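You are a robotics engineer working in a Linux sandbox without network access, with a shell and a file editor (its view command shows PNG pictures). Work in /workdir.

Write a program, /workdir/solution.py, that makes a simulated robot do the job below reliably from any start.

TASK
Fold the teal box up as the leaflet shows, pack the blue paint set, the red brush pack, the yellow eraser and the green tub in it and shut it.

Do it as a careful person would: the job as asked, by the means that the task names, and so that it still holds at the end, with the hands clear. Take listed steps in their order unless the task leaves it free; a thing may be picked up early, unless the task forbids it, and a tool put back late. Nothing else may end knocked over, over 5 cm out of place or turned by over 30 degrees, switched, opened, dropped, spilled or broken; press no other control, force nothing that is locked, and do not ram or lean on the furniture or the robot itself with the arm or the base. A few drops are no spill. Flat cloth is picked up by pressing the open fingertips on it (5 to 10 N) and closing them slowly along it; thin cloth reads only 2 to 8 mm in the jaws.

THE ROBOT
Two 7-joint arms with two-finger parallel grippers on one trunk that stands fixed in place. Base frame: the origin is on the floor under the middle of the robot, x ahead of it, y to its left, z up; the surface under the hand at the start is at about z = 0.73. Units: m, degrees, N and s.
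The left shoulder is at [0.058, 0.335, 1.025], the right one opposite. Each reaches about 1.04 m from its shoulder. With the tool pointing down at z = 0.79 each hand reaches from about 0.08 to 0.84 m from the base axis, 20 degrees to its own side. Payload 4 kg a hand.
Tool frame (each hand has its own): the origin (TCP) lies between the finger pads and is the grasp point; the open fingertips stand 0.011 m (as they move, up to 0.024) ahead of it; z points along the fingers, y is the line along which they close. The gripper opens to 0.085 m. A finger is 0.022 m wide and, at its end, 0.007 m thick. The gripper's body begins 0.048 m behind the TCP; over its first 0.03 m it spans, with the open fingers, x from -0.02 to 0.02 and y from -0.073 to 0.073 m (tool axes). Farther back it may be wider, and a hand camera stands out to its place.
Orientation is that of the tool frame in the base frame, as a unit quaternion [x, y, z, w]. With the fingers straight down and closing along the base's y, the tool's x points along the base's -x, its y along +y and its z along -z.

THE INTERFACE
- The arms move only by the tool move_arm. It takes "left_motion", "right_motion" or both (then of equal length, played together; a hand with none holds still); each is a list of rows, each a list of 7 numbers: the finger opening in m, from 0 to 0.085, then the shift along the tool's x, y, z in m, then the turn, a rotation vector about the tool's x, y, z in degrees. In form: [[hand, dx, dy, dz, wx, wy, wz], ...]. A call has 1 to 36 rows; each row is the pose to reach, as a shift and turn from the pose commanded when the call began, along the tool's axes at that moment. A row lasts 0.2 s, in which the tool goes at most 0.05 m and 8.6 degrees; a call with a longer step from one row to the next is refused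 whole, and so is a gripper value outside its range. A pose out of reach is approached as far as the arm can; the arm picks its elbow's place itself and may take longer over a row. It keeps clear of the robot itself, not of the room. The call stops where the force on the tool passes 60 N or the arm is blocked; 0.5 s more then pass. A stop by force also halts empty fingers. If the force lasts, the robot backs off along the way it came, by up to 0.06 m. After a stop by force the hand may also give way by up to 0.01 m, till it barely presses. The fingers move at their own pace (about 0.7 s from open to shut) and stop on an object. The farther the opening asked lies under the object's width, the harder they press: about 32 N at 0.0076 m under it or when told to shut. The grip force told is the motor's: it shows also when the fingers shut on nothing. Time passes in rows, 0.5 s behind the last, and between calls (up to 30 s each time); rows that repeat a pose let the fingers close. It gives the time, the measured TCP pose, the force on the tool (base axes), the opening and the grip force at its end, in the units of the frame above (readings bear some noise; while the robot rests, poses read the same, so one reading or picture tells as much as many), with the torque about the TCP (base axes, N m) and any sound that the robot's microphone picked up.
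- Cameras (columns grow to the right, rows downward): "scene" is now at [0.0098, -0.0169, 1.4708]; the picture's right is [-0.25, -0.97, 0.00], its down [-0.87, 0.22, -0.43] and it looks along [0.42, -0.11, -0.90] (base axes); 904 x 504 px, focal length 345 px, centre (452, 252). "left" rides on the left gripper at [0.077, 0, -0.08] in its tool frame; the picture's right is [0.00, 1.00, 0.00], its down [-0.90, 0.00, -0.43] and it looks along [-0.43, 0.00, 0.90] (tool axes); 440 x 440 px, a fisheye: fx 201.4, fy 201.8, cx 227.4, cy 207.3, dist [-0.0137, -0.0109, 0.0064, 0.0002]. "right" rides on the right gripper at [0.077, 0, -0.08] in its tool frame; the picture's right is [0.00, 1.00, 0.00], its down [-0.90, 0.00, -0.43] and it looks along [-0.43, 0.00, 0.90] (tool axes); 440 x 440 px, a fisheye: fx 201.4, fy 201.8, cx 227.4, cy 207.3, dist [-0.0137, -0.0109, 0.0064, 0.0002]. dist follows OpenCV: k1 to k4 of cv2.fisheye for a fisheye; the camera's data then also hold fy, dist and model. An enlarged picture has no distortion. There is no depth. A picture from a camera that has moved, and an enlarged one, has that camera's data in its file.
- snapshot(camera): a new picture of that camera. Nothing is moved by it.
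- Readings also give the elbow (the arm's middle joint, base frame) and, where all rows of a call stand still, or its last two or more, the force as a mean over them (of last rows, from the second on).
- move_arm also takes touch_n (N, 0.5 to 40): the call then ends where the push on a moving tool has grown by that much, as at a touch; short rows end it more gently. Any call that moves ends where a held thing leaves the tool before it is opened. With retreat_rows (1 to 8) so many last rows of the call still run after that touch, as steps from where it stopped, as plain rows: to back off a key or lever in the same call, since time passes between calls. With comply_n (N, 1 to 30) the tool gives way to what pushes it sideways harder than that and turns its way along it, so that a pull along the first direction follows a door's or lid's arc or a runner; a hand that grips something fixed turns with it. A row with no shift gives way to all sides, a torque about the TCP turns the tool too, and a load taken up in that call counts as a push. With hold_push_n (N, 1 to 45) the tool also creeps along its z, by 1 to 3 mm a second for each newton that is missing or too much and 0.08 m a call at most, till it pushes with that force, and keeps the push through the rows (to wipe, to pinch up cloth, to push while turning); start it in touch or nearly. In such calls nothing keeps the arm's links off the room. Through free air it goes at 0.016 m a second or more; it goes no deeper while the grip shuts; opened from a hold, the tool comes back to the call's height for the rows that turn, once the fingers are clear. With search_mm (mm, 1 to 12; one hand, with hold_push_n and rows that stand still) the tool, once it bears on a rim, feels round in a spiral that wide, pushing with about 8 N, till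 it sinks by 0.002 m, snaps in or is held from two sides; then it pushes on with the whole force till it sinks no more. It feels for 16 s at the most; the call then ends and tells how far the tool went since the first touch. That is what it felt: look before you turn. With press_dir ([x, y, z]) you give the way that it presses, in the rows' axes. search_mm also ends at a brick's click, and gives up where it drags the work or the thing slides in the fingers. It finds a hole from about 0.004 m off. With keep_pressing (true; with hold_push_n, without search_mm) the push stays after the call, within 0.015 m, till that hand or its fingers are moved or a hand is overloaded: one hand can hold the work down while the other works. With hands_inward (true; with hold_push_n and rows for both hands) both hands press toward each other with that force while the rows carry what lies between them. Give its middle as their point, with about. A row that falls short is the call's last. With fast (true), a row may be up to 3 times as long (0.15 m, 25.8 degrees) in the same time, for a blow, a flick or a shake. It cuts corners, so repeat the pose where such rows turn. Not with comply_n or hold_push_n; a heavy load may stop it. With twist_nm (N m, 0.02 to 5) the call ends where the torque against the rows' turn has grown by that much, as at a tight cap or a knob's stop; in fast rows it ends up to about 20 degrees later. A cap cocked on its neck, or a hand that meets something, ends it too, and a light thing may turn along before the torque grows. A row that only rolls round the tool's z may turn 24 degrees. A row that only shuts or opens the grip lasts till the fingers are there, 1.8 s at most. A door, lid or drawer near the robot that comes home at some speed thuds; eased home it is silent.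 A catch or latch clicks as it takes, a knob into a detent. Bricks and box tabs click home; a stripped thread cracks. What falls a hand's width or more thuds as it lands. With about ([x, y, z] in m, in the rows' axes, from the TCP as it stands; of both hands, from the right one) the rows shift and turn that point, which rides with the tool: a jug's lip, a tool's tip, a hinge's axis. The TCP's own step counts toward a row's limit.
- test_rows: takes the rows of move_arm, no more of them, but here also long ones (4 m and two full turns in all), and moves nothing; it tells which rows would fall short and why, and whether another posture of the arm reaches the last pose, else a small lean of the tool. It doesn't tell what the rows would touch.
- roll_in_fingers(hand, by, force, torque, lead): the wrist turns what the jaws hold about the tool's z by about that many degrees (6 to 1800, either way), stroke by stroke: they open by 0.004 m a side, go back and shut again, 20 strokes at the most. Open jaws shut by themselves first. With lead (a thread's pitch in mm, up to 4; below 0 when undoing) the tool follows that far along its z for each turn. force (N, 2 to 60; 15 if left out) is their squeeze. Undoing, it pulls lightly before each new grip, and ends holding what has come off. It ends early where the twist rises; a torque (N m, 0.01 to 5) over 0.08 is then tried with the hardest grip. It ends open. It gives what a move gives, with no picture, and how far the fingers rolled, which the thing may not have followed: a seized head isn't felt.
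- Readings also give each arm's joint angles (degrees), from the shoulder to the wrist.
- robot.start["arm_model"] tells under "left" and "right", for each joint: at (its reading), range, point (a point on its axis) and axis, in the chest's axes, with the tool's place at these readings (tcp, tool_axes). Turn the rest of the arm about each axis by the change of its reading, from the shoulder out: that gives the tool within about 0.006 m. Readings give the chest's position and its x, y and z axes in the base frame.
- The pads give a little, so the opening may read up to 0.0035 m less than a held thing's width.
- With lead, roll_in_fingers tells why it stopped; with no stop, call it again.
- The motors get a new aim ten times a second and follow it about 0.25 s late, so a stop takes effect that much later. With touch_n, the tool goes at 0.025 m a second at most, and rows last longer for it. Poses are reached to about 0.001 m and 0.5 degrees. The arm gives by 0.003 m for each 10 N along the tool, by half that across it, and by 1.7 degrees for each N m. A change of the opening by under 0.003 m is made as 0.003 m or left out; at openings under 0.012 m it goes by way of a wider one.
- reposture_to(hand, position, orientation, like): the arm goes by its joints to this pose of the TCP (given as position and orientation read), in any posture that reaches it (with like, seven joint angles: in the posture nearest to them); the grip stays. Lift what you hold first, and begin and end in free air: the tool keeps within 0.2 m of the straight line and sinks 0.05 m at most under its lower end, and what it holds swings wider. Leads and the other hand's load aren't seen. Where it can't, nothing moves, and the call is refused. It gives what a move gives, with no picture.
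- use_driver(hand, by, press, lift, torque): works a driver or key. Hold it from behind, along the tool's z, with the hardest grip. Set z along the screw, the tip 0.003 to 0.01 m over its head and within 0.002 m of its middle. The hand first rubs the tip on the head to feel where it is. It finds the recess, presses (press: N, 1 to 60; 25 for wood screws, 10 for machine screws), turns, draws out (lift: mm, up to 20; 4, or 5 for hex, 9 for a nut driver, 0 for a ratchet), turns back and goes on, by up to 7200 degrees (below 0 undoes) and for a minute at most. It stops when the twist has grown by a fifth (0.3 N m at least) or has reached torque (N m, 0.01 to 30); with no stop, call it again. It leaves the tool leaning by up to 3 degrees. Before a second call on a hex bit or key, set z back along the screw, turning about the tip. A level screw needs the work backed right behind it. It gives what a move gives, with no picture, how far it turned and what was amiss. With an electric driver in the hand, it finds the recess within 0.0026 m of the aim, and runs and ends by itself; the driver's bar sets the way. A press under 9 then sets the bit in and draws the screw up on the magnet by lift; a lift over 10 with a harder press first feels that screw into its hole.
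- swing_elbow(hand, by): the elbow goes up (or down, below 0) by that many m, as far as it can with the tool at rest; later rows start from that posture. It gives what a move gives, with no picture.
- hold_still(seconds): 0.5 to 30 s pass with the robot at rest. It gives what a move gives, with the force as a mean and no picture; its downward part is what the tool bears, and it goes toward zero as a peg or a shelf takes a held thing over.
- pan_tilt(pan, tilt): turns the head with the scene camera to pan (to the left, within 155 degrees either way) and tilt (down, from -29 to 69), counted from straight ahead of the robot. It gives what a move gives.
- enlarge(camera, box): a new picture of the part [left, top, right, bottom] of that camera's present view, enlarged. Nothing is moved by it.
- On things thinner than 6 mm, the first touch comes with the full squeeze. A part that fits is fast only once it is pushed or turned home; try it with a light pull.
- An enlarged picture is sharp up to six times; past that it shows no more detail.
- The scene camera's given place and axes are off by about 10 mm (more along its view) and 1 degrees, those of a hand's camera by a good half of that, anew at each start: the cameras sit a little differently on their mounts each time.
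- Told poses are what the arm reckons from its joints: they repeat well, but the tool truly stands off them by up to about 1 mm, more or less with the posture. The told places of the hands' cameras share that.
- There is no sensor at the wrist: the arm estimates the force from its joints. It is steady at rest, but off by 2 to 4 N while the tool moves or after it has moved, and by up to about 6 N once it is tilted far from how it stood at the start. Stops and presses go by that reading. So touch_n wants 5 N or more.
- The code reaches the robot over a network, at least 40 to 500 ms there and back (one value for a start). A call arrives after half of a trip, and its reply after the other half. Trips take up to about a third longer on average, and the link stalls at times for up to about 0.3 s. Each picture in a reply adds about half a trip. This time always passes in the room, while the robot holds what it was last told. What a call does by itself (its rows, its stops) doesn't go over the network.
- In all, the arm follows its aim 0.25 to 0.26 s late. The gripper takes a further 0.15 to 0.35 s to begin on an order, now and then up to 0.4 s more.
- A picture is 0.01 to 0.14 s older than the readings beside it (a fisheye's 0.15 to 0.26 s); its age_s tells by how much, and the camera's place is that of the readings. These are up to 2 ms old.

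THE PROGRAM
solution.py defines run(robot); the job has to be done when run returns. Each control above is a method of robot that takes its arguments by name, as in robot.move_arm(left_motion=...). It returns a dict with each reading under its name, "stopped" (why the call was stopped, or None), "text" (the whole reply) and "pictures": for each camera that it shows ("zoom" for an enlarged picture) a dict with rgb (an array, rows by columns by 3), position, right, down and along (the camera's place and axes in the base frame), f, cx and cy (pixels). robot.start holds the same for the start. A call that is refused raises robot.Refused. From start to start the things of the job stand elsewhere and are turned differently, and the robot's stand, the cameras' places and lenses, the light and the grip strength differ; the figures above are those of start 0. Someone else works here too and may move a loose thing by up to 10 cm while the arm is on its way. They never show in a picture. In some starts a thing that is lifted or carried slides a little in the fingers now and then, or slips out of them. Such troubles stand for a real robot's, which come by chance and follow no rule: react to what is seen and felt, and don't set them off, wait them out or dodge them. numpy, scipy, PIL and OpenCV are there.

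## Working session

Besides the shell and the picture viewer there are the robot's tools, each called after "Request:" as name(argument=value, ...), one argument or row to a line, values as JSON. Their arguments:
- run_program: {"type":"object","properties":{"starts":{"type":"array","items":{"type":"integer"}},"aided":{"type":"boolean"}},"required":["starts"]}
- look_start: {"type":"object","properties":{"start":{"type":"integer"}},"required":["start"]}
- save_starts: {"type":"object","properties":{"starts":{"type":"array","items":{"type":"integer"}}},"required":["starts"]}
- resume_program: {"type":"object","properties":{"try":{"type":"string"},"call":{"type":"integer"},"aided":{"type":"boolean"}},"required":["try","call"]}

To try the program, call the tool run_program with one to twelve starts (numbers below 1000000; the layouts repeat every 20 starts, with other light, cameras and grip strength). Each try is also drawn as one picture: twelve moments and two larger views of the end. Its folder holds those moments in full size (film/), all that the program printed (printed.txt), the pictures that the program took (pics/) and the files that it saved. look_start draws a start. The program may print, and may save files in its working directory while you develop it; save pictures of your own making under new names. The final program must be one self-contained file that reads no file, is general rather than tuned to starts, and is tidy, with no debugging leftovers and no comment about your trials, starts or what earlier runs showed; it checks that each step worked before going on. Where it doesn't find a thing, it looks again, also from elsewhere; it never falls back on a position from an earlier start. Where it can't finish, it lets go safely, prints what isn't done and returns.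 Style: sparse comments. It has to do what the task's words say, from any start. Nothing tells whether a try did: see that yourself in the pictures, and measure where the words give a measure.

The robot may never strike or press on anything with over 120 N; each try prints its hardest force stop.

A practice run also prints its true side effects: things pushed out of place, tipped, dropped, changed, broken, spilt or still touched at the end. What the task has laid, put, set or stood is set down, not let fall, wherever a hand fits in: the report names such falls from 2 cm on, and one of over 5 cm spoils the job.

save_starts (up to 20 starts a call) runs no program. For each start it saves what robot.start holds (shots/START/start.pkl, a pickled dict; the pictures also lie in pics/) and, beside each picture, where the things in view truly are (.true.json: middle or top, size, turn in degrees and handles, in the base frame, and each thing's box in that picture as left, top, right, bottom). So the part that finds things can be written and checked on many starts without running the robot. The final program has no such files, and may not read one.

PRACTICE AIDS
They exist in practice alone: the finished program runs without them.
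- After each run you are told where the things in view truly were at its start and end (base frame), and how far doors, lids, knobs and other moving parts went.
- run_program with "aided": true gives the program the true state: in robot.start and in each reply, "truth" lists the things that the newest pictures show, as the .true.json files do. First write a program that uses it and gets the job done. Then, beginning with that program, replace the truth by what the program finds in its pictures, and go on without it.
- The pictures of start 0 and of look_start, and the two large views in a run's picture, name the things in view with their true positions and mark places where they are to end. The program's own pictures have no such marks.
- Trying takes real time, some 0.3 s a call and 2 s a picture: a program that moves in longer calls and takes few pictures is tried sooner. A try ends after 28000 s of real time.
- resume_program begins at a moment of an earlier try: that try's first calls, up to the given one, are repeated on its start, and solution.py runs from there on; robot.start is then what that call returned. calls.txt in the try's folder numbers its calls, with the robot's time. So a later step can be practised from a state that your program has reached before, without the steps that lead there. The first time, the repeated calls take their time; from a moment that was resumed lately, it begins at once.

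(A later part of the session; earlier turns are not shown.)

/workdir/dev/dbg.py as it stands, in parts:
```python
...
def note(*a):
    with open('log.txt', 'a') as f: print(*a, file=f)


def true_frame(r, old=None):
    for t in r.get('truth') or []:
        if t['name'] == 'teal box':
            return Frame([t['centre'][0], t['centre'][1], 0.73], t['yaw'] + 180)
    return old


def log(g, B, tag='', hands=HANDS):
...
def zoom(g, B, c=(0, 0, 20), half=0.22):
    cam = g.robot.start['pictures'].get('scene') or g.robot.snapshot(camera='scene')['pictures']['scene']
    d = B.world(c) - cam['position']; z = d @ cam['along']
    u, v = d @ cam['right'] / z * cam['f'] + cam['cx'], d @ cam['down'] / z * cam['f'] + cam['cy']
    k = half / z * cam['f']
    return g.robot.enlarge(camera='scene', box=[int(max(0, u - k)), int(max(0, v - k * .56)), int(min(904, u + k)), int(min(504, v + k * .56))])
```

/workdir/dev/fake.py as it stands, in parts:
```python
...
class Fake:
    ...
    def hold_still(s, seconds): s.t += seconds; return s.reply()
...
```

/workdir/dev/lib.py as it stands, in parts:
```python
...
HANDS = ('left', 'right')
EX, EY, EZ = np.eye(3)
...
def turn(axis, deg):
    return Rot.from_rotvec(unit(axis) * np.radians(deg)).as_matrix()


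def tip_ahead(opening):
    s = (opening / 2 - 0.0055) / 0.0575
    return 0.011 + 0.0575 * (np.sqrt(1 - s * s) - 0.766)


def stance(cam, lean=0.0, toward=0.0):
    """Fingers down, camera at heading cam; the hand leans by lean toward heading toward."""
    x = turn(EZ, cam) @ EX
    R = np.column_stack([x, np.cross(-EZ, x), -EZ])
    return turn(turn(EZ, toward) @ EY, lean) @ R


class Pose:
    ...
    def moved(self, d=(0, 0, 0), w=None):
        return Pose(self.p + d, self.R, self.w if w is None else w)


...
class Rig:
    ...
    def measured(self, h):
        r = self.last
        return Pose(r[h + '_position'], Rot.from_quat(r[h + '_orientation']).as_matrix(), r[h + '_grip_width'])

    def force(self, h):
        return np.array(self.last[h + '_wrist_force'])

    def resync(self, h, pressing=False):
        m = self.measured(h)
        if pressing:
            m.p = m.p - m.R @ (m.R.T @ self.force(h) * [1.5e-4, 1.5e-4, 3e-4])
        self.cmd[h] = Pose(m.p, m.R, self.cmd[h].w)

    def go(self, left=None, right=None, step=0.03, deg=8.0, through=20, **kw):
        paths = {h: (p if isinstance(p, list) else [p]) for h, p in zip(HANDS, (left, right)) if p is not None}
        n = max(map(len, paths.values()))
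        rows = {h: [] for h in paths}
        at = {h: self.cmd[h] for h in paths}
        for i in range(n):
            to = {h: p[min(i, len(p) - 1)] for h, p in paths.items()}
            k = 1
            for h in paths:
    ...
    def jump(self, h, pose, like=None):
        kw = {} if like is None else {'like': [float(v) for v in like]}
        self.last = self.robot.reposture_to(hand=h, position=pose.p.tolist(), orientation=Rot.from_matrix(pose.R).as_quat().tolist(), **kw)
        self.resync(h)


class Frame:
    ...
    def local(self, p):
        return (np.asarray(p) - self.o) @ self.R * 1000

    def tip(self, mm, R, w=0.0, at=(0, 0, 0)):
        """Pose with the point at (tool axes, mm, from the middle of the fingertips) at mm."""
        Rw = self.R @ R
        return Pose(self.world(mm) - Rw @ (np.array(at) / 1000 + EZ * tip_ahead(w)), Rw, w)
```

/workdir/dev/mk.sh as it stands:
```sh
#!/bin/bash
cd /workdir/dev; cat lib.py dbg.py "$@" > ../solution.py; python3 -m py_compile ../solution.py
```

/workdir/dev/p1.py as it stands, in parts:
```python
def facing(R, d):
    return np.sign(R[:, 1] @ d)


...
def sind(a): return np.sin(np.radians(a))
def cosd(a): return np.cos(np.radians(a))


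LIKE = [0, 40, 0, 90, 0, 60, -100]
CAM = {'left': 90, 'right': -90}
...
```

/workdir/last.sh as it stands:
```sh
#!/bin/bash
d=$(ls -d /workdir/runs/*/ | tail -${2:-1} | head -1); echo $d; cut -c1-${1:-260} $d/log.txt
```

Request:
run_program(
  starts=[1],
  aided=true,
)

```text
start 1: the program ran to its end; ended at 91 s after 29 calls; force stops 0; side effects: none; picture: runs/027_start1/film.png
truly, at the start (base frame, m): teal box middle [0.472, -0.249, 0.731], turned 142.0 degrees; blue paint set middle [0.421, 0.212, 0.752], turned 36.0 degrees; teal box inside top [0.471, -0.251, 0.733], turned 142.0 degrees; red brush pack middle [0.37, 0.283, 0.751], turned 36.0 degrees; yellow eraser middle [0.444, 0.108, 0.751], turned 36.0 degrees; green tub middle [0.512, 0.157, 0.76], turned 36.0 degrees; teal box front wall middle [0.541, -0.161, 0.731], turned to -0.0 degrees (shut 90.0, open 0.0); starter goods board middle [0.428, 0.202, 0.736], turned 36.0 degrees; teal box wall top middle [0.559, -0.138, 0.731], turned to -0.0 degrees (shut 90.0, open 0.0); teal box inner wall middle [0.577, -0.116, 0.731], turned to -0.0 degrees (shut 90.0, open 0.0); teal box right front ear middle [0.457, -0.095, 0.731], turned to -0.0 degrees (shut 90.0, open 0.0); teal box right side middle [0.388, -0.184, 0.731], turned to -0.0 degrees (shut 90.0, open 0.0); teal box left front ear middle [0.626, -0.227, 0.731], turned to -0.0 degrees (shut 90.0, open 0.0); teal box left side middle [0.557, -0.315, 0.731], turned to -0.0 degrees (shut 90.0, open 0.0); teal box back wall middle [0.403, -0.338, 0.731], turned to -0.0 degrees (shut 90.0, open 0.0); teal box right back ear middle [0.319, -0.272, 0.731], turned to 0.0 degrees (shut 90.0, open 0.0)
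truly, at the end (base frame, m): teal box middle [0.478, -0.251, 0.732], turned 146.0 degrees; blue paint set middle [0.421, 0.212, 0.752], turned 36.0 degrees; teal box inside top [0.477, -0.252, 0.733], turned 146.0 degrees; red brush pack middle [0.37, 0.283, 0.751], turned 36.0 degrees; yellow eraser middle [0.444, 0.108, 0.751], turned 36.0 degrees; green tub middle [0.512, 0.157, 0.76], turned 36.0 degrees; teal box front wall middle [0.541, -0.158, 0.732], turned to 0.2 degrees (shut 90.0, open 0.0); teal box right side middle [0.39, -0.191, 0.737], turned to 13.2 degrees (shut 90.0, open 0.0); teal box wall top middle [0.557, -0.134, 0.732], turned to -0.0 degrees (shut 90.0, open 0.0); teal box inner wall middle [0.573, -0.111, 0.732], turned to -0.0 degrees (shut 90.0, open 0.0); teal box right front ear middle [0.453, -0.098, 0.737], turned to 0.0 degrees (shut 90.0, open 0.0); teal box left front ear middle [0.628, -0.217, 0.74], turned to -0.0 degrees (shut 90.0, open 0.0); teal box right back ear middle [0.327, -0.284, 0.737], turned to 0.0 degrees (shut 90.0, open 0.0); teal box left side middle [0.565, -0.31, 0.741], turned to 20.7 degrees (shut 90.0, open 0.0); teal box back wall middle [0.415, -0.344, 0.731], turned to -0.0 degrees (shut 90.0, open 0.0); starter box leaflet middle [0.791, -0.06, 0.863], turned -94.0 degrees
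truly, parts that move: teal box front wall turns from 90 (shut) to 0 (open) degrees: -0 at the start, -0 to 0.2 on the way, 0.2 at the end; teal box wall top turns from 90 (shut) to 0 (open) degrees: -0 at the start, -0 to -0 on the way, -0 at the end; teal box inner wall turns from 90 (shut) to 0 (open) degrees: -0 at the start, -0 to -0 on the way, -0 at the end; teal box right front ear turns from 90 (shut) to 0 (open) degrees: -0 at the start, -0 to -0 on the way, 0 at the end; teal box right side turns from 90 (shut) to 0 (open) degrees: -0 at the start, -0 to 35.8 on the way, 13.2 at the end; teal box left front ear turns from 90 (shut) to 0 (open) degrees: -0 at the start, -0 to -0 on the way, -0 at the end; teal box left side turns from 90 (shut) to 0 (open) degrees: -0 at the start, -0 to 48.1 on the way, 20.7 at the end; teal box back wall turns from 90 (shut) to 0 (open) degrees: -0 at the start, -1.3 to 0.2 on the way, -0 at the end
```

```bash
cd /workdir && ./last.sh
```

```text
/workdir/runs/027_start1/
down       t36 | L [-123.3,20.1,1.7] e[0.3,0.1,2.9] F[1.8,1.7,3.4] w29.9 | R [124.0,19.8,1.9] e[0.3,-0.2,3.1] F[-0.4,-0.8,6.3] w29.9 | box [0, 0, 1] y0 t0 
bite       t38 | L [-115.1,19.6,0.8] e[-8.8,-0.4,1.7] F[-16.3,3.4,7.2] w34.3 | R [116.7,19.3,2.5] e[10.4,-0.9,3.5] F[13.2,-0.1,1.0] w32.8 | box [1, -1, 1] y0 t0 Sf1.9
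a10        t41 | L [-106.0,20.7,7.4] e[-0.0,0.7,0.4] F[0.7,1.3,-1.4] w29.9 | R [106.0,19.8,7.8] e[0.0,-0.1,0.8] F[0.7,0.1,0.3] w29.9 | box [0, -1, 2] y0 t0 Sn0.5 Sf0.8
a20        t42 | L [-104.1,20.1,15.1] e[0.5,0.2,0.2] F[1.3,0.5,-2.2] w29.9 | R [104.6,20.3,15.7] e[0.1,0.3,0.8] F[-0.5,0.1,-0.5] w29.9 | box [0, -1, 2] y0 t0 Sn0.5 Sf0.8
a27        t43 | L [-102.7,20.4,20.1] e[0.1,0.4,-0.2] F[-0.0,0.9,-2.8] w29.9 | R [103.4,20.0,20.6] e[0.5,0.1,0.3] F[0.7,-0.2,-0.2] w29.9 | box [0, -1, 2] y0 t0 Sn0.5 Sf0.8
a34        t44 | L [-100.8,20.3,25.0] e[-0.5,0.2,-0.1] F[-0.7,1.5,-0.8] w29.9 | R [100.5,20.3,26.0] e[0.0,0.4,0.9] F[1.0,-0.8,0.1] w29.9 | box [0, -1, 2] y0 t0 Sn0.5 Sf0.8
held       t47 | L [-100.4,19.7,25.8] e[0.1,-0.2,0.7] F[0.8,1.0,-1.7] w29.9 | R [100.3,20.1,25.7] e[-0.1,0.2,0.6] F[1.1,-0.6,0.1] w29.9 | box [0, -1, 2] y0 t0 Sn0.5 Sf0.8
rest       t48 | box [0, -1, 2] y0 t0 Sn0.5 Sf0.8
bite       t50 | L [-116.0,20.0,1.9] e[-4.8,-0.1,0.2] F[-8.8,2.2,2.1] w31.9 | R [116.4,19.0,2.7] e[5.4,-0.9,1.0] F[6.2,0.5,0.0] w31.7 | box [1, -1, 2] y0 t0 Sn0.5 Sf0.8
a25        t51 | L [-115.1,19.2,8.0] e[-7.5,-0.9,-3.8] F[-11.1,2.1,-4.2] w32.3 | R [116.2,18.4,14.5] e[8.8,-1.6,2.7] F[11.8,0.2,-0.6] w32.3 | box [1, -1, 10] y0 t2 Sn1.8 Sf0.8 B-1.3
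a40        t53 | L [-110.2,18.8,18.1] e[-9.7,-1.3,-4.2] F[-15.8,1.2,-2.2] w33.2 | R [111.5,18.8,26.6] e[11.1,-1.2,4.3] F[14.9,-2.0,2.5] w33.2 | box [3, -1, 3] y1 t1 Sn14 Sf31
a55        t54 | L [-101.1,18.9,30.7] e[-10.4,-1.2,-0.1] F[-20.1,2.7,5.8] w34.1 | R [102.4,19.2,38.8] e[11.7,-0.9,8.1] F[13.7,-1.6,9.3] w33.2 | box [3, -1, 1] y1 t0 Sn35 Sf48
moved      t58 | L [-89.1,20.0,31.0] e[0.8,0.0,0.5] F[0.2,0.8,-1.9] w29.9 | R [89.4,19.8,30.5] e[-0.5,-0.2,0.0] F[0.1,0.9,-0.3] w29.9 | box [28, -81, 2] y-34 t0 Sn13 Sf21
a90        t60 | L [-66.9,20.4,45.1] e[0.1,0.4,0.3] F[0.5,0.4,-1.6] w29.9 | R [66.9,19.8,45.5] e[-0.1,-0.1,0.7] F[0.6,1.2,-0.1] w29.9 | box [28, -81, 2] y-34 t0 Sn13 Sf21
a115       t61 | L [-50.4,20.3,43.3] e[0.4,0.4,0.2] F[0.3,2.3,-0.8] w29.9 | R [50.8,19.4,43.7] e[0.1,-0.5,0.5] F[1.0,1.9,1.8] w29.9 | box [28, -81, 2] y-34 t0 Sn13 Sf21
a135       t62 | L [-39.1,19.9,35.8] e[0.2,0.0,0.6] F[-1.4,0.7,-0.6] w29.9 | R [39.2,19.6,35.2] e[-0.1,-0.3,-0.0] F[0.9,1.4,1.3] w29.9 | box [28, -81, 2] y-34 t0 Sn13 Sf21
a142       t63 | L [-35.4,20.2,31.5] e[0.6,0.3,-0.1] F[-0.7,0.8,-0.8] w29.9 | R [35.4,19.2,31.5] e[-0.6,-0.7,-0.1] F[0.0,1.4,1.2] w29.9 | box [28, -81, 2] y-34 t0 Sn13 Sf21
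held       t68 | box [28, -81, 2] y-34 t0 Sn13 Sf21
held       t73 | box [28, -81, 2] y-34 t0 Sn13 Sf21
held       t77 | box [28, -81, 2] y-34 t0 Sn13 Sf21
rest       t80 | L [-76.6,20.3,92.6] e[0.0,0.3,-0.0] F[0.5,0.9,-2.6] w29.9 | R [76.6,19.9,93.3] e[-0.0,-0.1,0.7] F[0.6,1.4,0.3] w29.9 | box [28, -81, 2] y-34 t0 Sn13 Sf21
rest       t91 | box [28, -81, 2] y-34 t0 Sn13 Sf21
```

```bash
cd /workdir && cat > dev/p2.py <<'E'


SX = {'left': -1, 'right': 1}


def pads(B, X, Y, z, lean, w=0.03, dz=None):
    out = {}
    for h, s in SX.items():
        R0 = stance(CAM[h]); sg = facing(R0, s * EX)
        out[h] = B.tip([s * X, Y, z + (dz[h] if dz else 0)], turn(np.cross(s * EX, EZ), lean) @ R0, w, [0, sg * w * 500, 0])
    return out


def both(g, poses, **kw):
    return g.go(**{h: [p[h] for p in poses] for h in HANDS}, **kw)


def give(g, B):
    e = {h: B.local(g.measured(h).p) - B.local(g.cmd[h].p) for h in HANDS}
    return (e['right'][0] - e['left'][0]) / 2, {h: -e[h][2] for h in HANDS}


def take(g, B, X, Y):
    both(g, [pads(B, X + 9, Y, 25, -6)]); both(g, [pads(B, X + 8, Y, -0.5, -6)], step=0.01)
    both(g, [pads(B, X - 5, Y, -0.5, -6), pads(B, X - 6, Y, 9, -6)], step=0.004); log(g, B, 'taken')


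def carry(g, B, T, X, Y):
    take(g, B, X, Y)
    dy = (T.yaw - B.yaw + 180) % 360 - 180
    n = int(max(abs(dy) / 3, np.linalg.norm(T.o - B.o) / 0.01)) + 2
    both(g, [pads(Frame(B.o + (T.o - B.o) * t, B.yaw + dy * t), X - 6, Y, 9, -6) for t in np.linspace(0, 1, n)]); log(g, T, 'carried')
    both(g, [pads(T, X - 5, Y, 2, -6), pads(T, X + 9, Y, 2, -6), pads(T, X + 9, Y, 25, -6)], step=0.006); log(g, T, 'set', ())


def buckle(g, B, X0, L, Y, top=33):
    take(g, B, X0 + L, Y)
    z = L * sind(top); X = X0 + L - 10
    for k in range(6):
        e, dz = give(g, B)
        both(g, [pads(B, X, Y, z - (6 if k == 0 else 0), -4, dz=dz)], step=0.004); log(g, B, 'sq%d' % k)
        e, dz = give(g, B)
        if e < 2 or X + e < X0 + L * cosd(top) + 2: break
        X -= 3
    g.last = g.robot.hold_still(seconds=2); log(g, B, 'held', ())
    both(g, [pads(B, X0 + L + 9, Y, z, -6), pads(B, X0 + L + 9, Y, 15, -6)]); log(g, B, 'rest', ())


def fold(g, B, X0, L, Y, top, r):
    P = lambda d, z, lean=-6: pads(B, X0 + d, Y, z, lean)
    both(g, [P(L + 8, 1), P(L - 7, 1)], step=0.006); log(g, B, 'bite')
    for a in (25, 40, 55):
        both(g, [P(L * cosd(a) - 6, 1 + (L - 4) * (sind(a) - sind(12)))], step=0.004); log(g, B, 'a%d' % a)
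    both(g, [P(L * cosd(75) - 3, r - 2, -10), P(0, r + 1, -15)], step=0.006); log(g, B, 'a90')
    for a in (115, top - 7, top):
        both(g, [P(r * cosd(a), 1.3 + r * sind(a), -22)], step=0.006); log(g, B, 'a%d' % a)
    zoom(g, B, half=0.2)
    for k in range(3):
        g.last = g.robot.hold_still(seconds=4); log(g, B, 'held', ())
    both(g, [P(r * cosd(a), 1.3 + r * sind(a), -22) for a in (125, 105, 80)] + [P(10, 90, -10)], step=0.01); log(g, B, 'rest', ())
E
cat > dev/e8.py <<'E'


def run(robot):
    g = Rig(robot); B = true_frame(robot.start); Y = 0
    g.go(left=g.cmd['left'].moved((-0.1, 0.1, 0), w=0.03), right=g.cmd['right'].moved((0, -0.1, 0), w=0.03))
    for h in ('right', 'left'): g.jump(h, pads(B, 143, Y, 120, -6)[h], LIKE)
    carry(g, B, Frame([0.45, -0.17, 0.73], 0), 132.7, Y)
    buckle(g, true_frame(g.last), 81.5, 51.2, Y)
    fold(g, true_frame(g.last), 81.5, 51.2, Y, 145, 40)
    g.last = robot.hold_still(seconds=10); log(g, B, 'rest', ())
E
dev/mk.sh p1.py p2.py e8.py && python3 dev/fake.py 1 0.472 -0.249 -38
```

```text
dry ok: 27 calls, 69 s
```

Request:
run_program(
  starts=[1],
  aided=true,
)

```text
start 1: the program ran to its end; ended at 95 s after 30 calls; force stops 0; side effects: none; picture: runs/028_start1/film.png
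truly, at the start (base frame, m): teal box middle [0.472, -0.249, 0.731], turned 142.0 degrees; blue paint set middle [0.421, 0.212, 0.752], turned 36.0 degrees; teal box inside top [0.471, -0.251, 0.733], turned 142.0 degrees; red brush pack middle [0.37, 0.283, 0.751], turned 36.0 degrees; yellow eraser middle [0.444, 0.108, 0.751], turned 36.0 degrees; green tub middle [0.512, 0.157, 0.76], turned 36.0 degrees; teal box front wall middle [0.541, -0.161, 0.731], turned to -0.0 degrees (shut 90.0, open 0.0); starter goods board middle [0.428, 0.202, 0.736], turned 36.0 degrees; teal box wall top middle [0.559, -0.138, 0.731], turned to -0.0 degrees (shut 90.0, open 0.0); teal box inner wall middle [0.577, -0.116, 0.731], turned to -0.0 degrees (shut 90.0, open 0.0); teal box right front ear middle [0.457, -0.095, 0.731], turned to -0.0 degrees (shut 90.0, open 0.0); teal box right side middle [0.388, -0.184, 0.731], turned to -0.0 degrees (shut 90.0, open 0.0); teal box left front ear middle [0.626, -0.227, 0.731], turned to -0.0 degrees (shut 90.0, open 0.0); teal box left side middle [0.557, -0.315, 0.731], turned to -0.0 degrees (shut 90.0, open 0.0); teal box back wall middle [0.403, -0.338, 0.731], turned to -0.0 degrees (shut 90.0, open 0.0); teal box right back ear middle [0.319, -0.272, 0.731], turned to 0.0 degrees (shut 90.0, open 0.0)
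truly, at the end (base frame, m): teal box middle [0.439, -0.17, 0.732], turned -179.0 degrees; blue paint set middle [0.421, 0.212, 0.752], turned 36.0 degrees; teal box inside top [0.439, -0.172, 0.733], turned -179.0 degrees; red brush pack middle [0.37, 0.283, 0.751], turned 36.0 degrees; yellow eraser middle [0.444, 0.108, 0.751], turned 36.0 degrees; green tub middle [0.512, 0.157, 0.76], turned 36.0 degrees; teal box left side middle [0.547, -0.169, 0.732], turned to 0.5 degrees (shut 90.0, open 0.0); teal box right side middle [0.332, -0.171, 0.732], turned to 0.0 degrees (shut 90.0, open 0.0); teal box left back ear middle [0.547, -0.281, 0.732], turned to 0.8 degrees (shut 90.0, open 0.0); teal box left front ear middle [0.545, -0.056, 0.732], turned to -0.0 degrees (shut 90.0, open 0.0); teal box right front ear middle [0.331, -0.058, 0.732], turned to 0.2 degrees (shut 90.0, open 0.0); teal box right back ear middle [0.333, -0.283, 0.732], turned to 0.4 degrees (shut 90.0, open 0.0); teal box front wall middle [0.438, -0.058, 0.732], turned to -0.0 degrees (shut 90.0, open 0.0); teal box back wall middle [0.44, -0.282, 0.732], turned to -0.0 degrees (shut 90.0, open 0.0); teal box wall top middle [0.438, -0.029, 0.732], turned to 0.1 degrees (shut 90.0, open 0.0); teal box inner wall middle [0.438, 0.0, 0.732], turned to 0.1 degrees (shut 90.0, open 0.0)
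truly, parts that move: teal box front wall turns from 90 (shut) to 0 (open) degrees: -0 at the start, -0.1 to -0 on the way, -0 at the end; teal box wall top turns from 90 (shut) to 0 (open) degrees: -0 at the start, -0 to 0.1 on the way, 0.1 at the end; teal box inner wall turns from 90 (shut) to 0 (open) degrees: -0 at the start, -0 to 0.1 on the way, 0.1 at the end; teal box right front ear turns from 90 (shut) to 0 (open) degrees: -0 at the start, -0 to 0.2 on the way, 0.2 at the end; teal box right side turns from 90 (shut) to 0 (open) degrees: -0 at the start, -0 to 3 on the way, 0 at the end; teal box left front ear turns from 90 (shut) to 0 (open) degrees: -0 at the start, -0 to -0 on the way, -0 at the end; teal box left side turns from 90 (shut) to 0 (open) degrees: -0 at the start, -0 to 2.2 on the way, 0.5 at the end; teal box back wall turns from 90 (shut) to 0 (open) degrees: -0 at the start, -1.7 to -0 on the way, -0 at the end
```

```bash
cd /workdir && ./last.sh
```

```text
/workdir/runs/028_start1/
taken      t38 | L [-117.9,-1.5,6.7] e[-5.7,-1.4,-4.0] F[-7.2,0.8,-1.5] w31.7 | R [114.6,-0.9,11.1] e[2.6,-1.0,0.4] F[5.9,0.6,-0.7] w31.2 | box [-2, -1, 9] y0 t1 B-1.2
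carried    t41 | L [-118.1,0.1,8.3] e[-5.9,-0.0,-2.3] F[-4.1,0.5,-2.1] w31.2 | R [114.6,-0.5,11.9] e[2.7,-0.6,1.3] F[6.3,0.1,0.7] w30.8 | box [-2, 0, 9] y0 t1 Sn0.5 B-0.9
set        t44 | box [-1, 1, 2] y0 t0 Sn0.5
taken      t48 | L [-117.4,0.9,8.0] e[-5.2,0.8,-2.6] F[-5.4,0.5,-3.6] w31.2 | R [115.4,0.5,13.2] e[3.4,0.4,2.5] F[5.4,-0.1,1.2] w31.2 | box [-1, 1, 10] y0 t1 Sn0.8 B-1.2
sq0        t49 | L [-116.9,1.0,22.3] e[-8.7,0.9,-3.3] F[-9.7,0.3,-3.1] w31.9 | R [114.8,0.1,24.0] e[6.6,-0.1,3.5] F[10.0,0.8,-1.1] w31.9 | box [-1, 1, 22] y0 t1 Sn2.3 Sf1.3 B-1.7
sq1        t52 | L [-103.0,-0.5,33.4] e[1.7,-0.5,1.1] F[0.2,1.3,-2.8] w29.9 | R [103.3,0.2,24.6] e[-1.4,0.1,-0.9] F[1.4,1.2,0.5] w29.7 | box [1, 1, 2] y-1 t0 Sn1.0 Sf1.0 EBn0.4 EBf0.8
held       t55 | box [1, 1, 2] y-1 t0 Sn1.0 Sf1.0 EBn0.4 EBf0.8
rest       t56 | box [1, 1, 2] y-1 t0 Sn1.0 Sf1.0 EBn0.4 EBf0.8
bite       t58 | L [-109.3,-1.1,4.9] e[1.5,-1.1,2.3] F[-1.3,0.9,0.5] w30.4 | R [110.1,0.4,2.3] e[-0.6,0.5,-0.3] F[2.4,0.6,-0.5] w30.4 | box [-7, -1, 2] y1 t0 Sf0.6 EBn0.4 EBf0.8
a25        t59 | L [-105.1,-0.0,14.4] e[1.8,0.0,1.7] F[-0.1,-0.1,-1.5] w29.9 | R [105.9,0.5,11.7] e[-1.1,0.6,-0.9] F[0.6,0.9,-0.2] w29.7 | box [-11, -2, 2] y2 t0 Sf0.5 EBn0.4 EBf0.8
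a40        t60 | L [-97.6,-0.6,25.0] e[2.1,-0.5,1.9] F[0.8,1.2,-2.5] w29.9 | R [98.6,0.1,23.2] e[-1.2,0.2,0.2] F[0.6,0.5,-0.1] w29.7 | box [-11, -2, 2] y2 t0 Sf0.5 EBn0.4 EBf0.8
a55        t62 | L [-87.6,-0.7,33.0] e[2.2,-0.7,1.5] F[0.1,-0.2,-1.7] w29.9 | R [89.0,0.1,31.2] e[-0.9,0.2,-0.2] F[0.3,0.1,-0.1] w29.7 | box [-11, -2, 2] y2 t0 Sf0.5 EBn0.4 EBf0.8
a90        t64 | L [-65.2,-1.0,46.7] e[1.7,-0.9,1.8] F[1.1,0.3,-1.8] w29.9 | R [66.3,-0.4,44.1] e[-0.6,-0.4,-0.7] F[0.5,0.7,0.6] w29.7 | box [-11, -2, 2] y2 t0 Sf0.5 EBn0.4 EBf0.8
a115       t65 | L [-49.9,-0.8,44.8] e[0.8,-0.7,1.6] F[0.1,0.9,-1.9] w29.9 | R [49.8,0.3,42.5] e[-0.7,0.3,-0.7] F[0.2,1.4,0.8] w29.7 | box [-11, -2, 2] y2 t0 Sf0.5 EBn0.4 EBf0.8
a138       t66 | L [-36.1,-0.8,35.4] e[1.7,-0.8,1.7] F[-0.0,0.7,-2.4] w29.9 | R [37.1,-0.2,33.9] e[-0.6,-0.1,0.2] F[-0.1,2.2,1.3] w29.7 | box [-11, -2, 2] y2 t0 Sf0.5 EBn0.4 EBf0.8
a145       t67 | L [-33.2,-0.7,31.3] e[1.6,-0.6,1.4] F[0.1,0.5,-2.1] w29.9 | R [33.5,0.3,29.5] e[-1.2,0.3,-0.4] F[0.5,1.0,0.8] w29.7 | box [-11, -2, 2] y2 t0 Sf0.5 EBn0.4 EBf0.8
held       t72 | box [-11, -2, 2] y2 t0 Sf0.5 EBn0.4 EBf0.8
held       t76 | box [-11, -2, 2] y2 t0 Sf0.5 EBn0.4 EBf0.8
held       t81 | box [-11, -2, 2] y2 t0 Sf0.5 EBn0.4 EBf0.8
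rest       t84 | box [-11, -2, 2] y2 t0 Sf0.5 EBn0.4 EBf0.8
rest       t95 | box [-75, 42, 2] y39 t0 Sf0.5 EBn0.4 EBf0.8
```

```bash
cd /workdir && cat runs/028_start1/calls.txt | head -14; cat > dev/e9.py <<'E'


def run(robot):
    g = Rig(robot); g.last = robot.hold_still(seconds=0.5); Y = 168
    for h in HANDS: g.resync(h)
    def thing(n): return ([t for t in g.last['truth'] if t['name'] == 'teal box ' + n] or [None])[0]
    for lean, w, z0 in ((-14, .02, -1), (-10, .02, -1), (-6, .02, -1), (-2, .02, -1), (-10, .05, -1), (-6, .05, -1)):
        B = true_frame(g.last)
        P = lambda X, z: pads(B, X, Y, z, lean, w)
        both(g, [P(100, 30)])
        for h in HANDS: g.resync(h)
        both(g, [P(92, 8), P(90, z0)], step=0.01)
        both(g, [P(82 - 5, z0), P(82 - 6, 9)], step=0.004, through=0)
        s = 'lean %d w %.0f:' % (lean, w * 1000)
        for b in (6, 9, 12, 15, 18, 21, 24):
            ok = both(g, [P(82 - b, 9)], step=0.004, through=0)
            N = (g.force('right') - g.force('left')) @ B.R[:, 0] / 2
            le = [np.degrees(np.arcsin(SX[h] * (g.measured(h).R[:, 2] @ B.R[:, 0]))) for h in HANDS]
            tz = np.mean([B.local(m.p + m.R @ [0, facing(m.R, SX[h] * B.R[:, 0]) * m.w / 2, tip_ahead(m.w)])[2] for h in HANDS for m in [g.measured(h)]])
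            t = thing('inner wall')
            s += ' | b%d N%.0f l%.0f,%.0f ov%.1f' % (b, N, *le, (t['centre'][2] - 0.73) * 1000 + 1.3 - tz if t else 99)
            if not ok or N < 3: break
        note(s)
        both(g, [P(100, 9)], step=0.008)
E
dev/mk.sh p1.py p2.py e9.py && python3 dev/fake.py 1 0.45 -0.17
```

```text
1 2.4 s move_arm
2 16.6 s reposture_to
3 32.8 s reposture_to
4 34.2 s move_arm
5 35.5 s move_arm
6 37.6 s move_arm
7 41.0 s move_arm
8 43.5 s move_arm
9 44.4 s move_arm
10 45.6 s move_arm
11 47.7 s move_arm
12 49.1 s move_arm
13 50.7 s move_arm
14 52.1 s move_arm
call 1 reach right 0.007 q[-1.0, 82.0, -98.0, 68.0, 75.0, 102.0, 173.0] run:418>both:363
call 2 reach right 0.159 q[10.0, 95.0, -110.0, 56.0, 93.0, 109.0, 173.0] run:420>both:363
call 3 reach right 0.151 q[9.0, 97.0, -109.0, 58.0, 93.0, 108.0, 173.0] run:421>both:363
call 4 reach right 0.138 q[9.0, 97.0, -111.0, 61.0, 93.0, 110.0, 173.0] run:424>both:363Traceback (most recent call last):
  File "/workdir/dev/fake.py", line 68, in <module>
    runpy.run_path('/workdir/solution.py')['run'](f); print('dry ok: %d calls, %.0f s' % (f.n, f.t))
    ~~~~~~~~~~~~~~~~~~~~~~~~~~~~~~~~~~~~~~~~~~~~~^^^
  File "/workdir/solution.py", line 429, in run
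    s += ' | b%d N%.0f l%.0f,%.0f ov%.1f' % (b, N, *le, (t['centre'][2] - 0.73) * 1000 + 1.3 - tz if t else 99)
                                                         ~^^^^^^^^^^
KeyError: 'centre'
```

Request:
resume_program(
  try="028_start1",
  call=8,
  aided=true,
)

```text
start 1: the program ran to its end; ended at 93 s after 39 calls; force stops 0; side effects: none; picture: runs/029_start1/film.png
truly, at the start (base frame, m): teal box middle [0.472, -0.249, 0.731], turned 142.0 degrees; blue paint set middle [0.421, 0.212, 0.752], turned 36.0 degrees; teal box inside top [0.471, -0.251, 0.733], turned 142.0 degrees; red brush pack middle [0.37, 0.283, 0.751], turned 36.0 degrees; yellow eraser middle [0.444, 0.108, 0.751], turned 36.0 degrees; green tub middle [0.512, 0.157, 0.76], turned 36.0 degrees; teal box front wall middle [0.541, -0.161, 0.731], turned to -0.0 degrees (shut 90.0, open 0.0); starter goods board middle [0.428, 0.202, 0.736], turned 36.0 degrees; teal box wall top middle [0.559, -0.138, 0.731], turned to -0.0 degrees (shut 90.0, open 0.0); teal box inner wall middle [0.577, -0.116, 0.731], turned to -0.0 degrees (shut 90.0, open 0.0); teal box right front ear middle [0.457, -0.095, 0.731], turned to -0.0 degrees (shut 90.0, open 0.0); teal box right side middle [0.388, -0.184, 0.731], turned to -0.0 degrees (shut 90.0, open 0.0); teal box left front ear middle [0.626, -0.227, 0.731], turned to -0.0 degrees (shut 90.0, open 0.0); teal box left side middle [0.557, -0.315, 0.731], turned to -0.0 degrees (shut 90.0, open 0.0); teal box back wall middle [0.403, -0.338, 0.731], turned to -0.0 degrees (shut 90.0, open 0.0); teal box right back ear middle [0.319, -0.272, 0.731], turned to 0.0 degrees (shut 90.0, open 0.0)
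truly, at the end (base frame, m): teal box middle [0.446, -0.168, 0.732], turned -180.0 degrees; blue paint set middle [0.421, 0.212, 0.752], turned 36.0 degrees; teal box inside top [0.446, -0.17, 0.733], turned -180.0 degrees; red brush pack middle [0.37, 0.283, 0.751], turned 36.0 degrees; yellow eraser middle [0.444, 0.108, 0.751], turned 36.0 degrees; green tub middle [0.512, 0.157, 0.76], turned 36.0 degrees; teal box left front ear middle [0.552, -0.055, 0.732], turned to 0.1 degrees (shut 90.0, open 0.0); teal box right front ear middle [0.338, -0.056, 0.732], turned to 0.1 degrees (shut 90.0, open 0.0); teal box inner wall middle [0.445, 0.002, 0.732], turned to -0.0 degrees (shut 90.0, open 0.0); teal box wall top middle [0.445, -0.027, 0.732], turned to -0.0 degrees (shut 90.0, open 0.0); teal box front wall middle [0.445, -0.056, 0.732], turned to 0.1 degrees (shut 90.0, open 0.0); teal box left side middle [0.553, -0.168, 0.732], turned to 0.0 degrees (shut 90.0, open 0.0); teal box right side middle [0.339, -0.168, 0.732], turned to 0.4 degrees (shut 90.0, open 0.0); starter goods board middle [0.428, 0.202, 0.736], turned 36.0 degrees; starter box leaflet middle [0.791, -0.06, 0.863], turned -94.0 degrees; teal box left back ear middle [0.553, -0.279, 0.732], turned to 0.9 degrees (shut 90.0, open 0.0)
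truly, parts that move: teal box front wall turns from 90 (shut) to 0 (open) degrees: -0 at the start, -0.2 to 0.5 on the way, 0.1 at the end; teal box wall top turns from 90 (shut) to 0 (open) degrees: -0 at the start, -0.6 to -0 on the way, -0 at the end; teal box inner wall turns from 90 (shut) to 0 (open) degrees: -0 at the start, -0.8 to 0.2 on the way, -0 at the end; teal box right front ear turns from 90 (shut) to 0 (open) degrees: -0 at the start, -0 to 0.1 on the way, 0.1 at the end; teal box right side turns from 90 (shut) to 0 (open) degrees: -0 at the start, -0 to 0.5 on the way, 0.4 at the end; teal box left front ear turns from 90 (shut) to 0 (open) degrees: -0 at the start, -0 to 0.1 on the way, 0.1 at the end; teal box left side turns from 90 (shut) to 0 (open) degrees: -0 at the start, -0 to -0 on the way, 0 at the end; teal box back wall turns from 90 (shut) to 0 (open) degrees: -0 at the start, -1.2 to -0 on the way, -0 at the end
```

```bash
cd /workdir && ./last.sh
```

```text
/workdir/runs/029_start1/
lean -14 w 20: | b6 N3 l-14,-14 ov2.4
lean -10 w 20: | b6 N2 l-10,-10 ov2.4
lean -6 w 20: | b6 N3 l-6,-6 ov2.2 | b9 N5 l-6,-6 ov2.1 | b12 N1 l-6,-6 ov-5.6
lean -2 w 20: | b6 N-0 l-2,-2 ov-6.0
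lean -10 w 50: | b6 N3 l-10,-10 ov2.2
lean -6 w 50: | b6 N11 l-7,-7 ov-4.8 | b9 N15 l-7,-7 ov-4.9 | b12 N19 l-8,-7 ov-5.4 | b15 N23 l-8,-8 ov-5.1 | b18 N28 l-9,-8 ov-5.8 | b21 N33 l-9,-9 ov-5.5 | b24 N35 l-10,-9 ov-6.0
```

```bash
cd /workdir && sed -i 's/for lean, w, z0 in .*/for lean, w, z0 in ((-14, .03, -1), (-10, .03, -1), (-7, .03, -1), (-18, .03, -1), (-12, .016, -1), (-14, .045, -1)):/; s/82 - 5, z0), P(82 - 6, 9)/80 - 5, z0), P(80 - 6, 9)/; s/P(82 - b, 9)/P(80 - b, 9)/; s/if not ok or N < 3: break/if not ok or N < 3 and b > 6: break/' dev/e9.py && dev/mk.sh p1.py p2.py e9.py
```

```text
(no output)
```

Request:
resume_program(
  try="028_start1",
  call=8,
  aided=true,
)

```text
start 1: the program ran to its end; ended at 128 s after 68 calls; force stops 0; side effects: none; picture: runs/030_start1/film.png
truly, at the start (base frame, m): teal box middle [0.472, -0.249, 0.731], turned 142.0 degrees; blue paint set middle [0.421, 0.212, 0.752], turned 36.0 degrees; teal box inside top [0.471, -0.251, 0.733], turned 142.0 degrees; red brush pack middle [0.37, 0.283, 0.751], turned 36.0 degrees; yellow eraser middle [0.444, 0.108, 0.751], turned 36.0 degrees; green tub middle [0.512, 0.157, 0.76], turned 36.0 degrees; teal box front wall middle [0.541, -0.161, 0.731], turned to -0.0 degrees (shut 90.0, open 0.0); starter goods board middle [0.428, 0.202, 0.736], turned 36.0 degrees; teal box wall top middle [0.559, -0.138, 0.731], turned to -0.0 degrees (shut 90.0, open 0.0); teal box inner wall middle [0.577, -0.116, 0.731], turned to -0.0 degrees (shut 90.0, open 0.0); teal box right front ear middle [0.457, -0.095, 0.731], turned to -0.0 degrees (shut 90.0, open 0.0); teal box right side middle [0.388, -0.184, 0.731], turned to -0.0 degrees (shut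 90.0, open 0.0); teal box left front ear middle [0.626, -0.227, 0.731], turned to -0.0 degrees (shut 90.0, open 0.0); teal box left side middle [0.557, -0.315, 0.731], turned to -0.0 degrees (shut 90.0, open 0.0); teal box back wall middle [0.403, -0.338, 0.731], turned to -0.0 degrees (shut 90.0, open 0.0); teal box right back ear middle [0.319, -0.272, 0.731], turned to 0.0 degrees (shut 90.0, open 0.0)
truly, at the end (base frame, m): teal box middle [0.438, -0.165, 0.732], turned 176.0 degrees; blue paint set middle [0.421, 0.212, 0.752], turned 36.0 degrees; teal box inside top [0.438, -0.167, 0.733], turned 176.0 degrees; red brush pack middle [0.37, 0.283, 0.751], turned 36.0 degrees; yellow eraser middle [0.444, 0.108, 0.751], turned 36.0 degrees; green tub middle [0.512, 0.157, 0.76], turned 36.0 degrees; teal box right front ear middle [0.338, -0.046, 0.732], turned to -0.0 degrees (shut 90.0, open 0.0); teal box left front ear middle [0.552, -0.06, 0.732], turned to 0.0 degrees (shut 90.0, open 0.0); teal box inner wall middle [0.449, 0.004, 0.732], turned to -0.7 degrees (shut 90.0, open 0.0); teal box wall top middle [0.447, -0.024, 0.732], turned to -0.5 degrees (shut 90.0, open 0.0); teal box front wall middle [0.445, -0.053, 0.732], turned to 0.6 degrees (shut 90.0, open 0.0); teal box right side middle [0.331, -0.158, 0.732], turned to 1.1 degrees (shut 90.0, open 0.0); teal box left side middle [0.545, -0.172, 0.731], turned to -0.0 degrees (shut 90.0, open 0.0); starter goods board middle [0.428, 0.202, 0.736], turned 36.0 degrees; starter box leaflet middle [0.791, -0.06, 0.863], turned -94.0 degrees; teal box right back ear middle [0.324, -0.27, 0.732], turned to 0.9 degrees (shut 90.0, open 0.0)
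truly, parts that move: teal box front wall turns from 90 (shut) to 0 (open) degrees: -0 at the start, -0 to 0.7 on the way, 0.6 at the end; teal box wall top turns from 90 (shut) to 0 (open) degrees: -0 at the start, -0.5 to 0.4 on the way, -0.5 at the end; teal box inner wall turns from 90 (shut) to 0 (open) degrees: -0 at the start, -0.7 to 0.7 on the way, -0.7 at the end; teal box right front ear turns from 90 (shut) to 0 (open) degrees: -0 at the start, -0 to -0 on the way, -0 at the end; teal box right side turns from 90 (shut) to 0 (open) degrees: -0 at the start, -0 to 1.3 on the way, 1.1 at the end; teal box left front ear turns from 90 (shut) to 0 (open) degrees: -0 at the start, -0 to 0.1 on the way, 0 at the end; teal box left side turns from 90 (shut) to 0 (open) degrees: -0 at the start, -0 to -0 on the way, -0 at the end; teal box back wall turns from 90 (shut) to 0 (open) degrees: -0 at the start, -0.1 to -0 on the way, -0.1 at the end
```

```bash
cd /workdir && ./last.sh
```

```text
/workdir/runs/030_start1/
lean -14 w 30: | b6 N5 l-14,-14 ov2.3 | b9 N8 l-13,-14 ov1.9 | b12 N12 l-13,-13 ov1.9 | b15 N15 l-13,-13 ov1.8 | b18 N18 l-13,-12 ov1.7 | b21 N21 l-12,-12 ov2.1 | b24 N25 l-12,-12 ov1.9
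lean -10 w 30: | b6 N5 l-9,-9 ov2.3 | b9 N8 l-9,-9 ov2.3 | b12 N11 l-9,-9 ov2.3 | b15 N15 l-9,-8 ov2.1 | b18 N17 l-8,-8 ov2.2 | b21 N20 l-8,-8 ov2.2 | b24 N25 l-8,-7 ov2.0
lean -7 w 30: | b6 N4 l-7,-7 ov2.7 | b9 N7 l-6,-6 ov2.7 | b12 N10 l-6,-6 ov2.2 | b15 N15 l-6,-5 ov2.2 | b18 N18 l-6,-5 ov2.7 | b21 N21 l-6,-5 ov2.0 | b24 N26 l-6,-4 ov2.0
lean -18 w 30: | b6 N4 l-18,-18 ov1.8 | b9 N8 l-18,-18 ov1.6 | b12 N12 l-17,-17 ov1.6 | b15 N15 l-17,-17 ov2.1 | b18 N19 l-17,-16 ov1.7 | b21 N21 l-16,-16 ov2.1 | b24 N24 l-16,-16 ov1.9
lean -12 w 16: | b6 N4 l-11,-12 ov2.2 | b9 N8 l-11,-12 ov2.9 | b12 N12 l-11,-11 ov2.0 | b15 N14 l-11,-11 ov1.9 | b18 N17 l-11,-10 ov2.4 | b21 N22 l-10,-10 ov2.4 | b24 N24 l-10,-9 ov2.6
lean -14 w 45: | b6 N4 l-14,-14 ov1.9 | b9 N7 l-13,-13 ov2.9 | b12 N10 l-13,-13 ov2.7 | b15 N14 l-13,-13 ov2.9 | b18 N16 l-12,-12 ov2.0 | b21 N20 l-12,-12 ov2.5 | b24 N24 l-12,-12 ov2.7
```

```bash
cd /workdir
python3 - <<'E'
s=open('/workdir/dev/p2.py').read()
s=s.replace(", -6)",", -12)").replace("else 0), -4,","else 0), -12,").replace("lean=-6","lean=-12").replace("r - 2, -10)","r - 2, -12)")
s=s.replace("both(g, [pads(B, X + 9, Y, 25, -12)]); ","both(g, [pads(B, X + 9, Y, 25, -12)]); g.free(); ")
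s=s.replace("z, -12), pads(B, X0 + L + 9, Y, 15, -12)]);","z, -12), pads(B, X0 + L + 9, Y, 15, -12)]); g.free();")
open('/workdir/dev/p2.py','w').write(s)
s=open('/workdir/dev/lib.py').read()
s=s.replace("    def go(self,","    def free(self, *hands):\n        for h in hands or HANDS:\n            self.resync(h)\n\n    def go(self,")
open('/workdir/dev/lib.py','w').write(s)
E
cat > dev/e9.py <<'E'


def run(robot):
    g = Rig(robot); g.last = robot.hold_still(seconds=0.5); Y = 0; g.free()
    buckle(g, true_frame(g.last), 81.5, 51.2, Y)
    B = true_frame(g.last)
    fold(g, B, 81.5, 51.2, Y, 145, 40)
    g.last = robot.hold_still(seconds=10); log(g, B, 'rest', ())
E
dev/mk.sh p1.py p2.py e9.py
```

```text
(no output)
```

Request:
resume_program(
  try="028_start1",
  call=8,
  aided=true,
)

```text
start 1: the program ran to its end; ended at 96 s after 25 calls; force stops 0; side effects: none; picture: runs/031_start1/film.png
truly, at the start (base frame, m): teal box middle [0.472, -0.249, 0.731], turned 142.0 degrees; blue paint set middle [0.421, 0.212, 0.752], turned 36.0 degrees; teal box inside top [0.471, -0.251, 0.733], turned 142.0 degrees; red brush pack middle [0.37, 0.283, 0.751], turned 36.0 degrees; yellow eraser middle [0.444, 0.108, 0.751], turned 36.0 degrees; green tub middle [0.512, 0.157, 0.76], turned 36.0 degrees; teal box front wall middle [0.541, -0.161, 0.731], turned to -0.0 degrees (shut 90.0, open 0.0); starter goods board middle [0.428, 0.202, 0.736], turned 36.0 degrees; teal box wall top middle [0.559, -0.138, 0.731], turned to -0.0 degrees (shut 90.0, open 0.0); teal box inner wall middle [0.577, -0.116, 0.731], turned to -0.0 degrees (shut 90.0, open 0.0); teal box right front ear middle [0.457, -0.095, 0.731], turned to -0.0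 degrees (shut 90.0, open 0.0); teal box right side middle [0.388, -0.184, 0.731], turned to -0.0 degrees (shut 90.0, open 0.0); teal box left front ear middle [0.626, -0.227, 0.731], turned to -0.0 degrees (shut 90.0, open 0.0); teal box left side middle [0.557, -0.315, 0.731], turned to -0.0 degrees (shut 90.0, open 0.0); teal box back wall middle [0.403, -0.338, 0.731], turned to -0.0 degrees (shut 90.0, open 0.0); teal box right back ear middle [0.319, -0.272, 0.731], turned to 0.0 degrees (shut 90.0, open 0.0)
truly, at the end (base frame, m): teal box middle [0.514, -0.173, 0.732], turned 179.0 degrees; blue paint set middle [0.421, 0.212, 0.752], turned 36.0 degrees; teal box inside top [0.514, -0.175, 0.733], turned 179.0 degrees; red brush pack middle [0.37, 0.283, 0.751], turned 36.0 degrees; green tub middle [0.512, 0.157, 0.76], turned 36.0 degrees; teal box left side middle [0.604, -0.176, 0.756], turned to 69.9 degrees (shut 90.0, open 0.0); teal box right side middle [0.407, -0.171, 0.733], turned to 3.0 degrees (shut 90.0, open 0.0); teal box left front ear middle [0.607, -0.063, 0.755], turned to -0.8 degrees (shut 90.0, open 0.0); teal box front wall middle [0.517, -0.061, 0.732], turned to 0.2 degrees (shut 90.0, open 0.0); teal box right front ear middle [0.41, -0.058, 0.733], turned to 1.1 degrees (shut 90.0, open 0.0); teal box right back ear middle [0.404, -0.283, 0.733], turned to -0.1 degrees (shut 90.0, open 0.0); teal box left back ear middle [0.602, -0.287, 0.756], turned to -0.8 degrees (shut 90.0, open 0.0); teal box back wall middle [0.511, -0.286, 0.732], turned to -0.5 degrees (shut 90.0, open 0.0); teal box wall top middle [0.517, -0.032, 0.732], turned to -0.1 degrees (shut 90.0, open 0.0); teal box inner wall middle [0.518, -0.004, 0.732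], turned to -0.1 degrees (shut 90.0, open 0.0); teal box lid middle [0.509, -0.393, 0.731], turned to 0.4 degrees (shut 90.0, open 0.0)
truly, parts that move: teal box front wall turns from 90 (shut) to 0 (open) degrees: -0 at the start, -0 to 0.5 on the way, 0.2 at the end; teal box wall top turns from 90 (shut) to 0 (open) degrees: -0 at the start, -0.1 to -0 on the way, -0.1 at the end; teal box inner wall turns from 90 (shut) to 0 (open) degrees: -0 at the start, -0.1 to -0 on the way, -0.1 at the end; teal box right front ear turns from 90 (shut) to 0 (open) degrees: -0 at the start, -0.1 to 1.1 on the way, 1.1 at the end; teal box right side turns from 90 (shut) to 0 (open) degrees: -0 at the start, -0 to 16.3 on the way, 3 at the end; teal box left front ear turns from 90 (shut) to 0 (open) degrees: -0 at the start, -2.4 to -0 on the way, -0.8 at the end; teal box left side turns from 90 (shut) to 0 (open) degrees: -0 at the start, -0 to 137.7 on the way, 69.9 at the end; teal box back wall turns from 90 (shut) to 0 (open) degrees: -0 at the start, -1.7 to 1 on the way, -0.5 at the end
```

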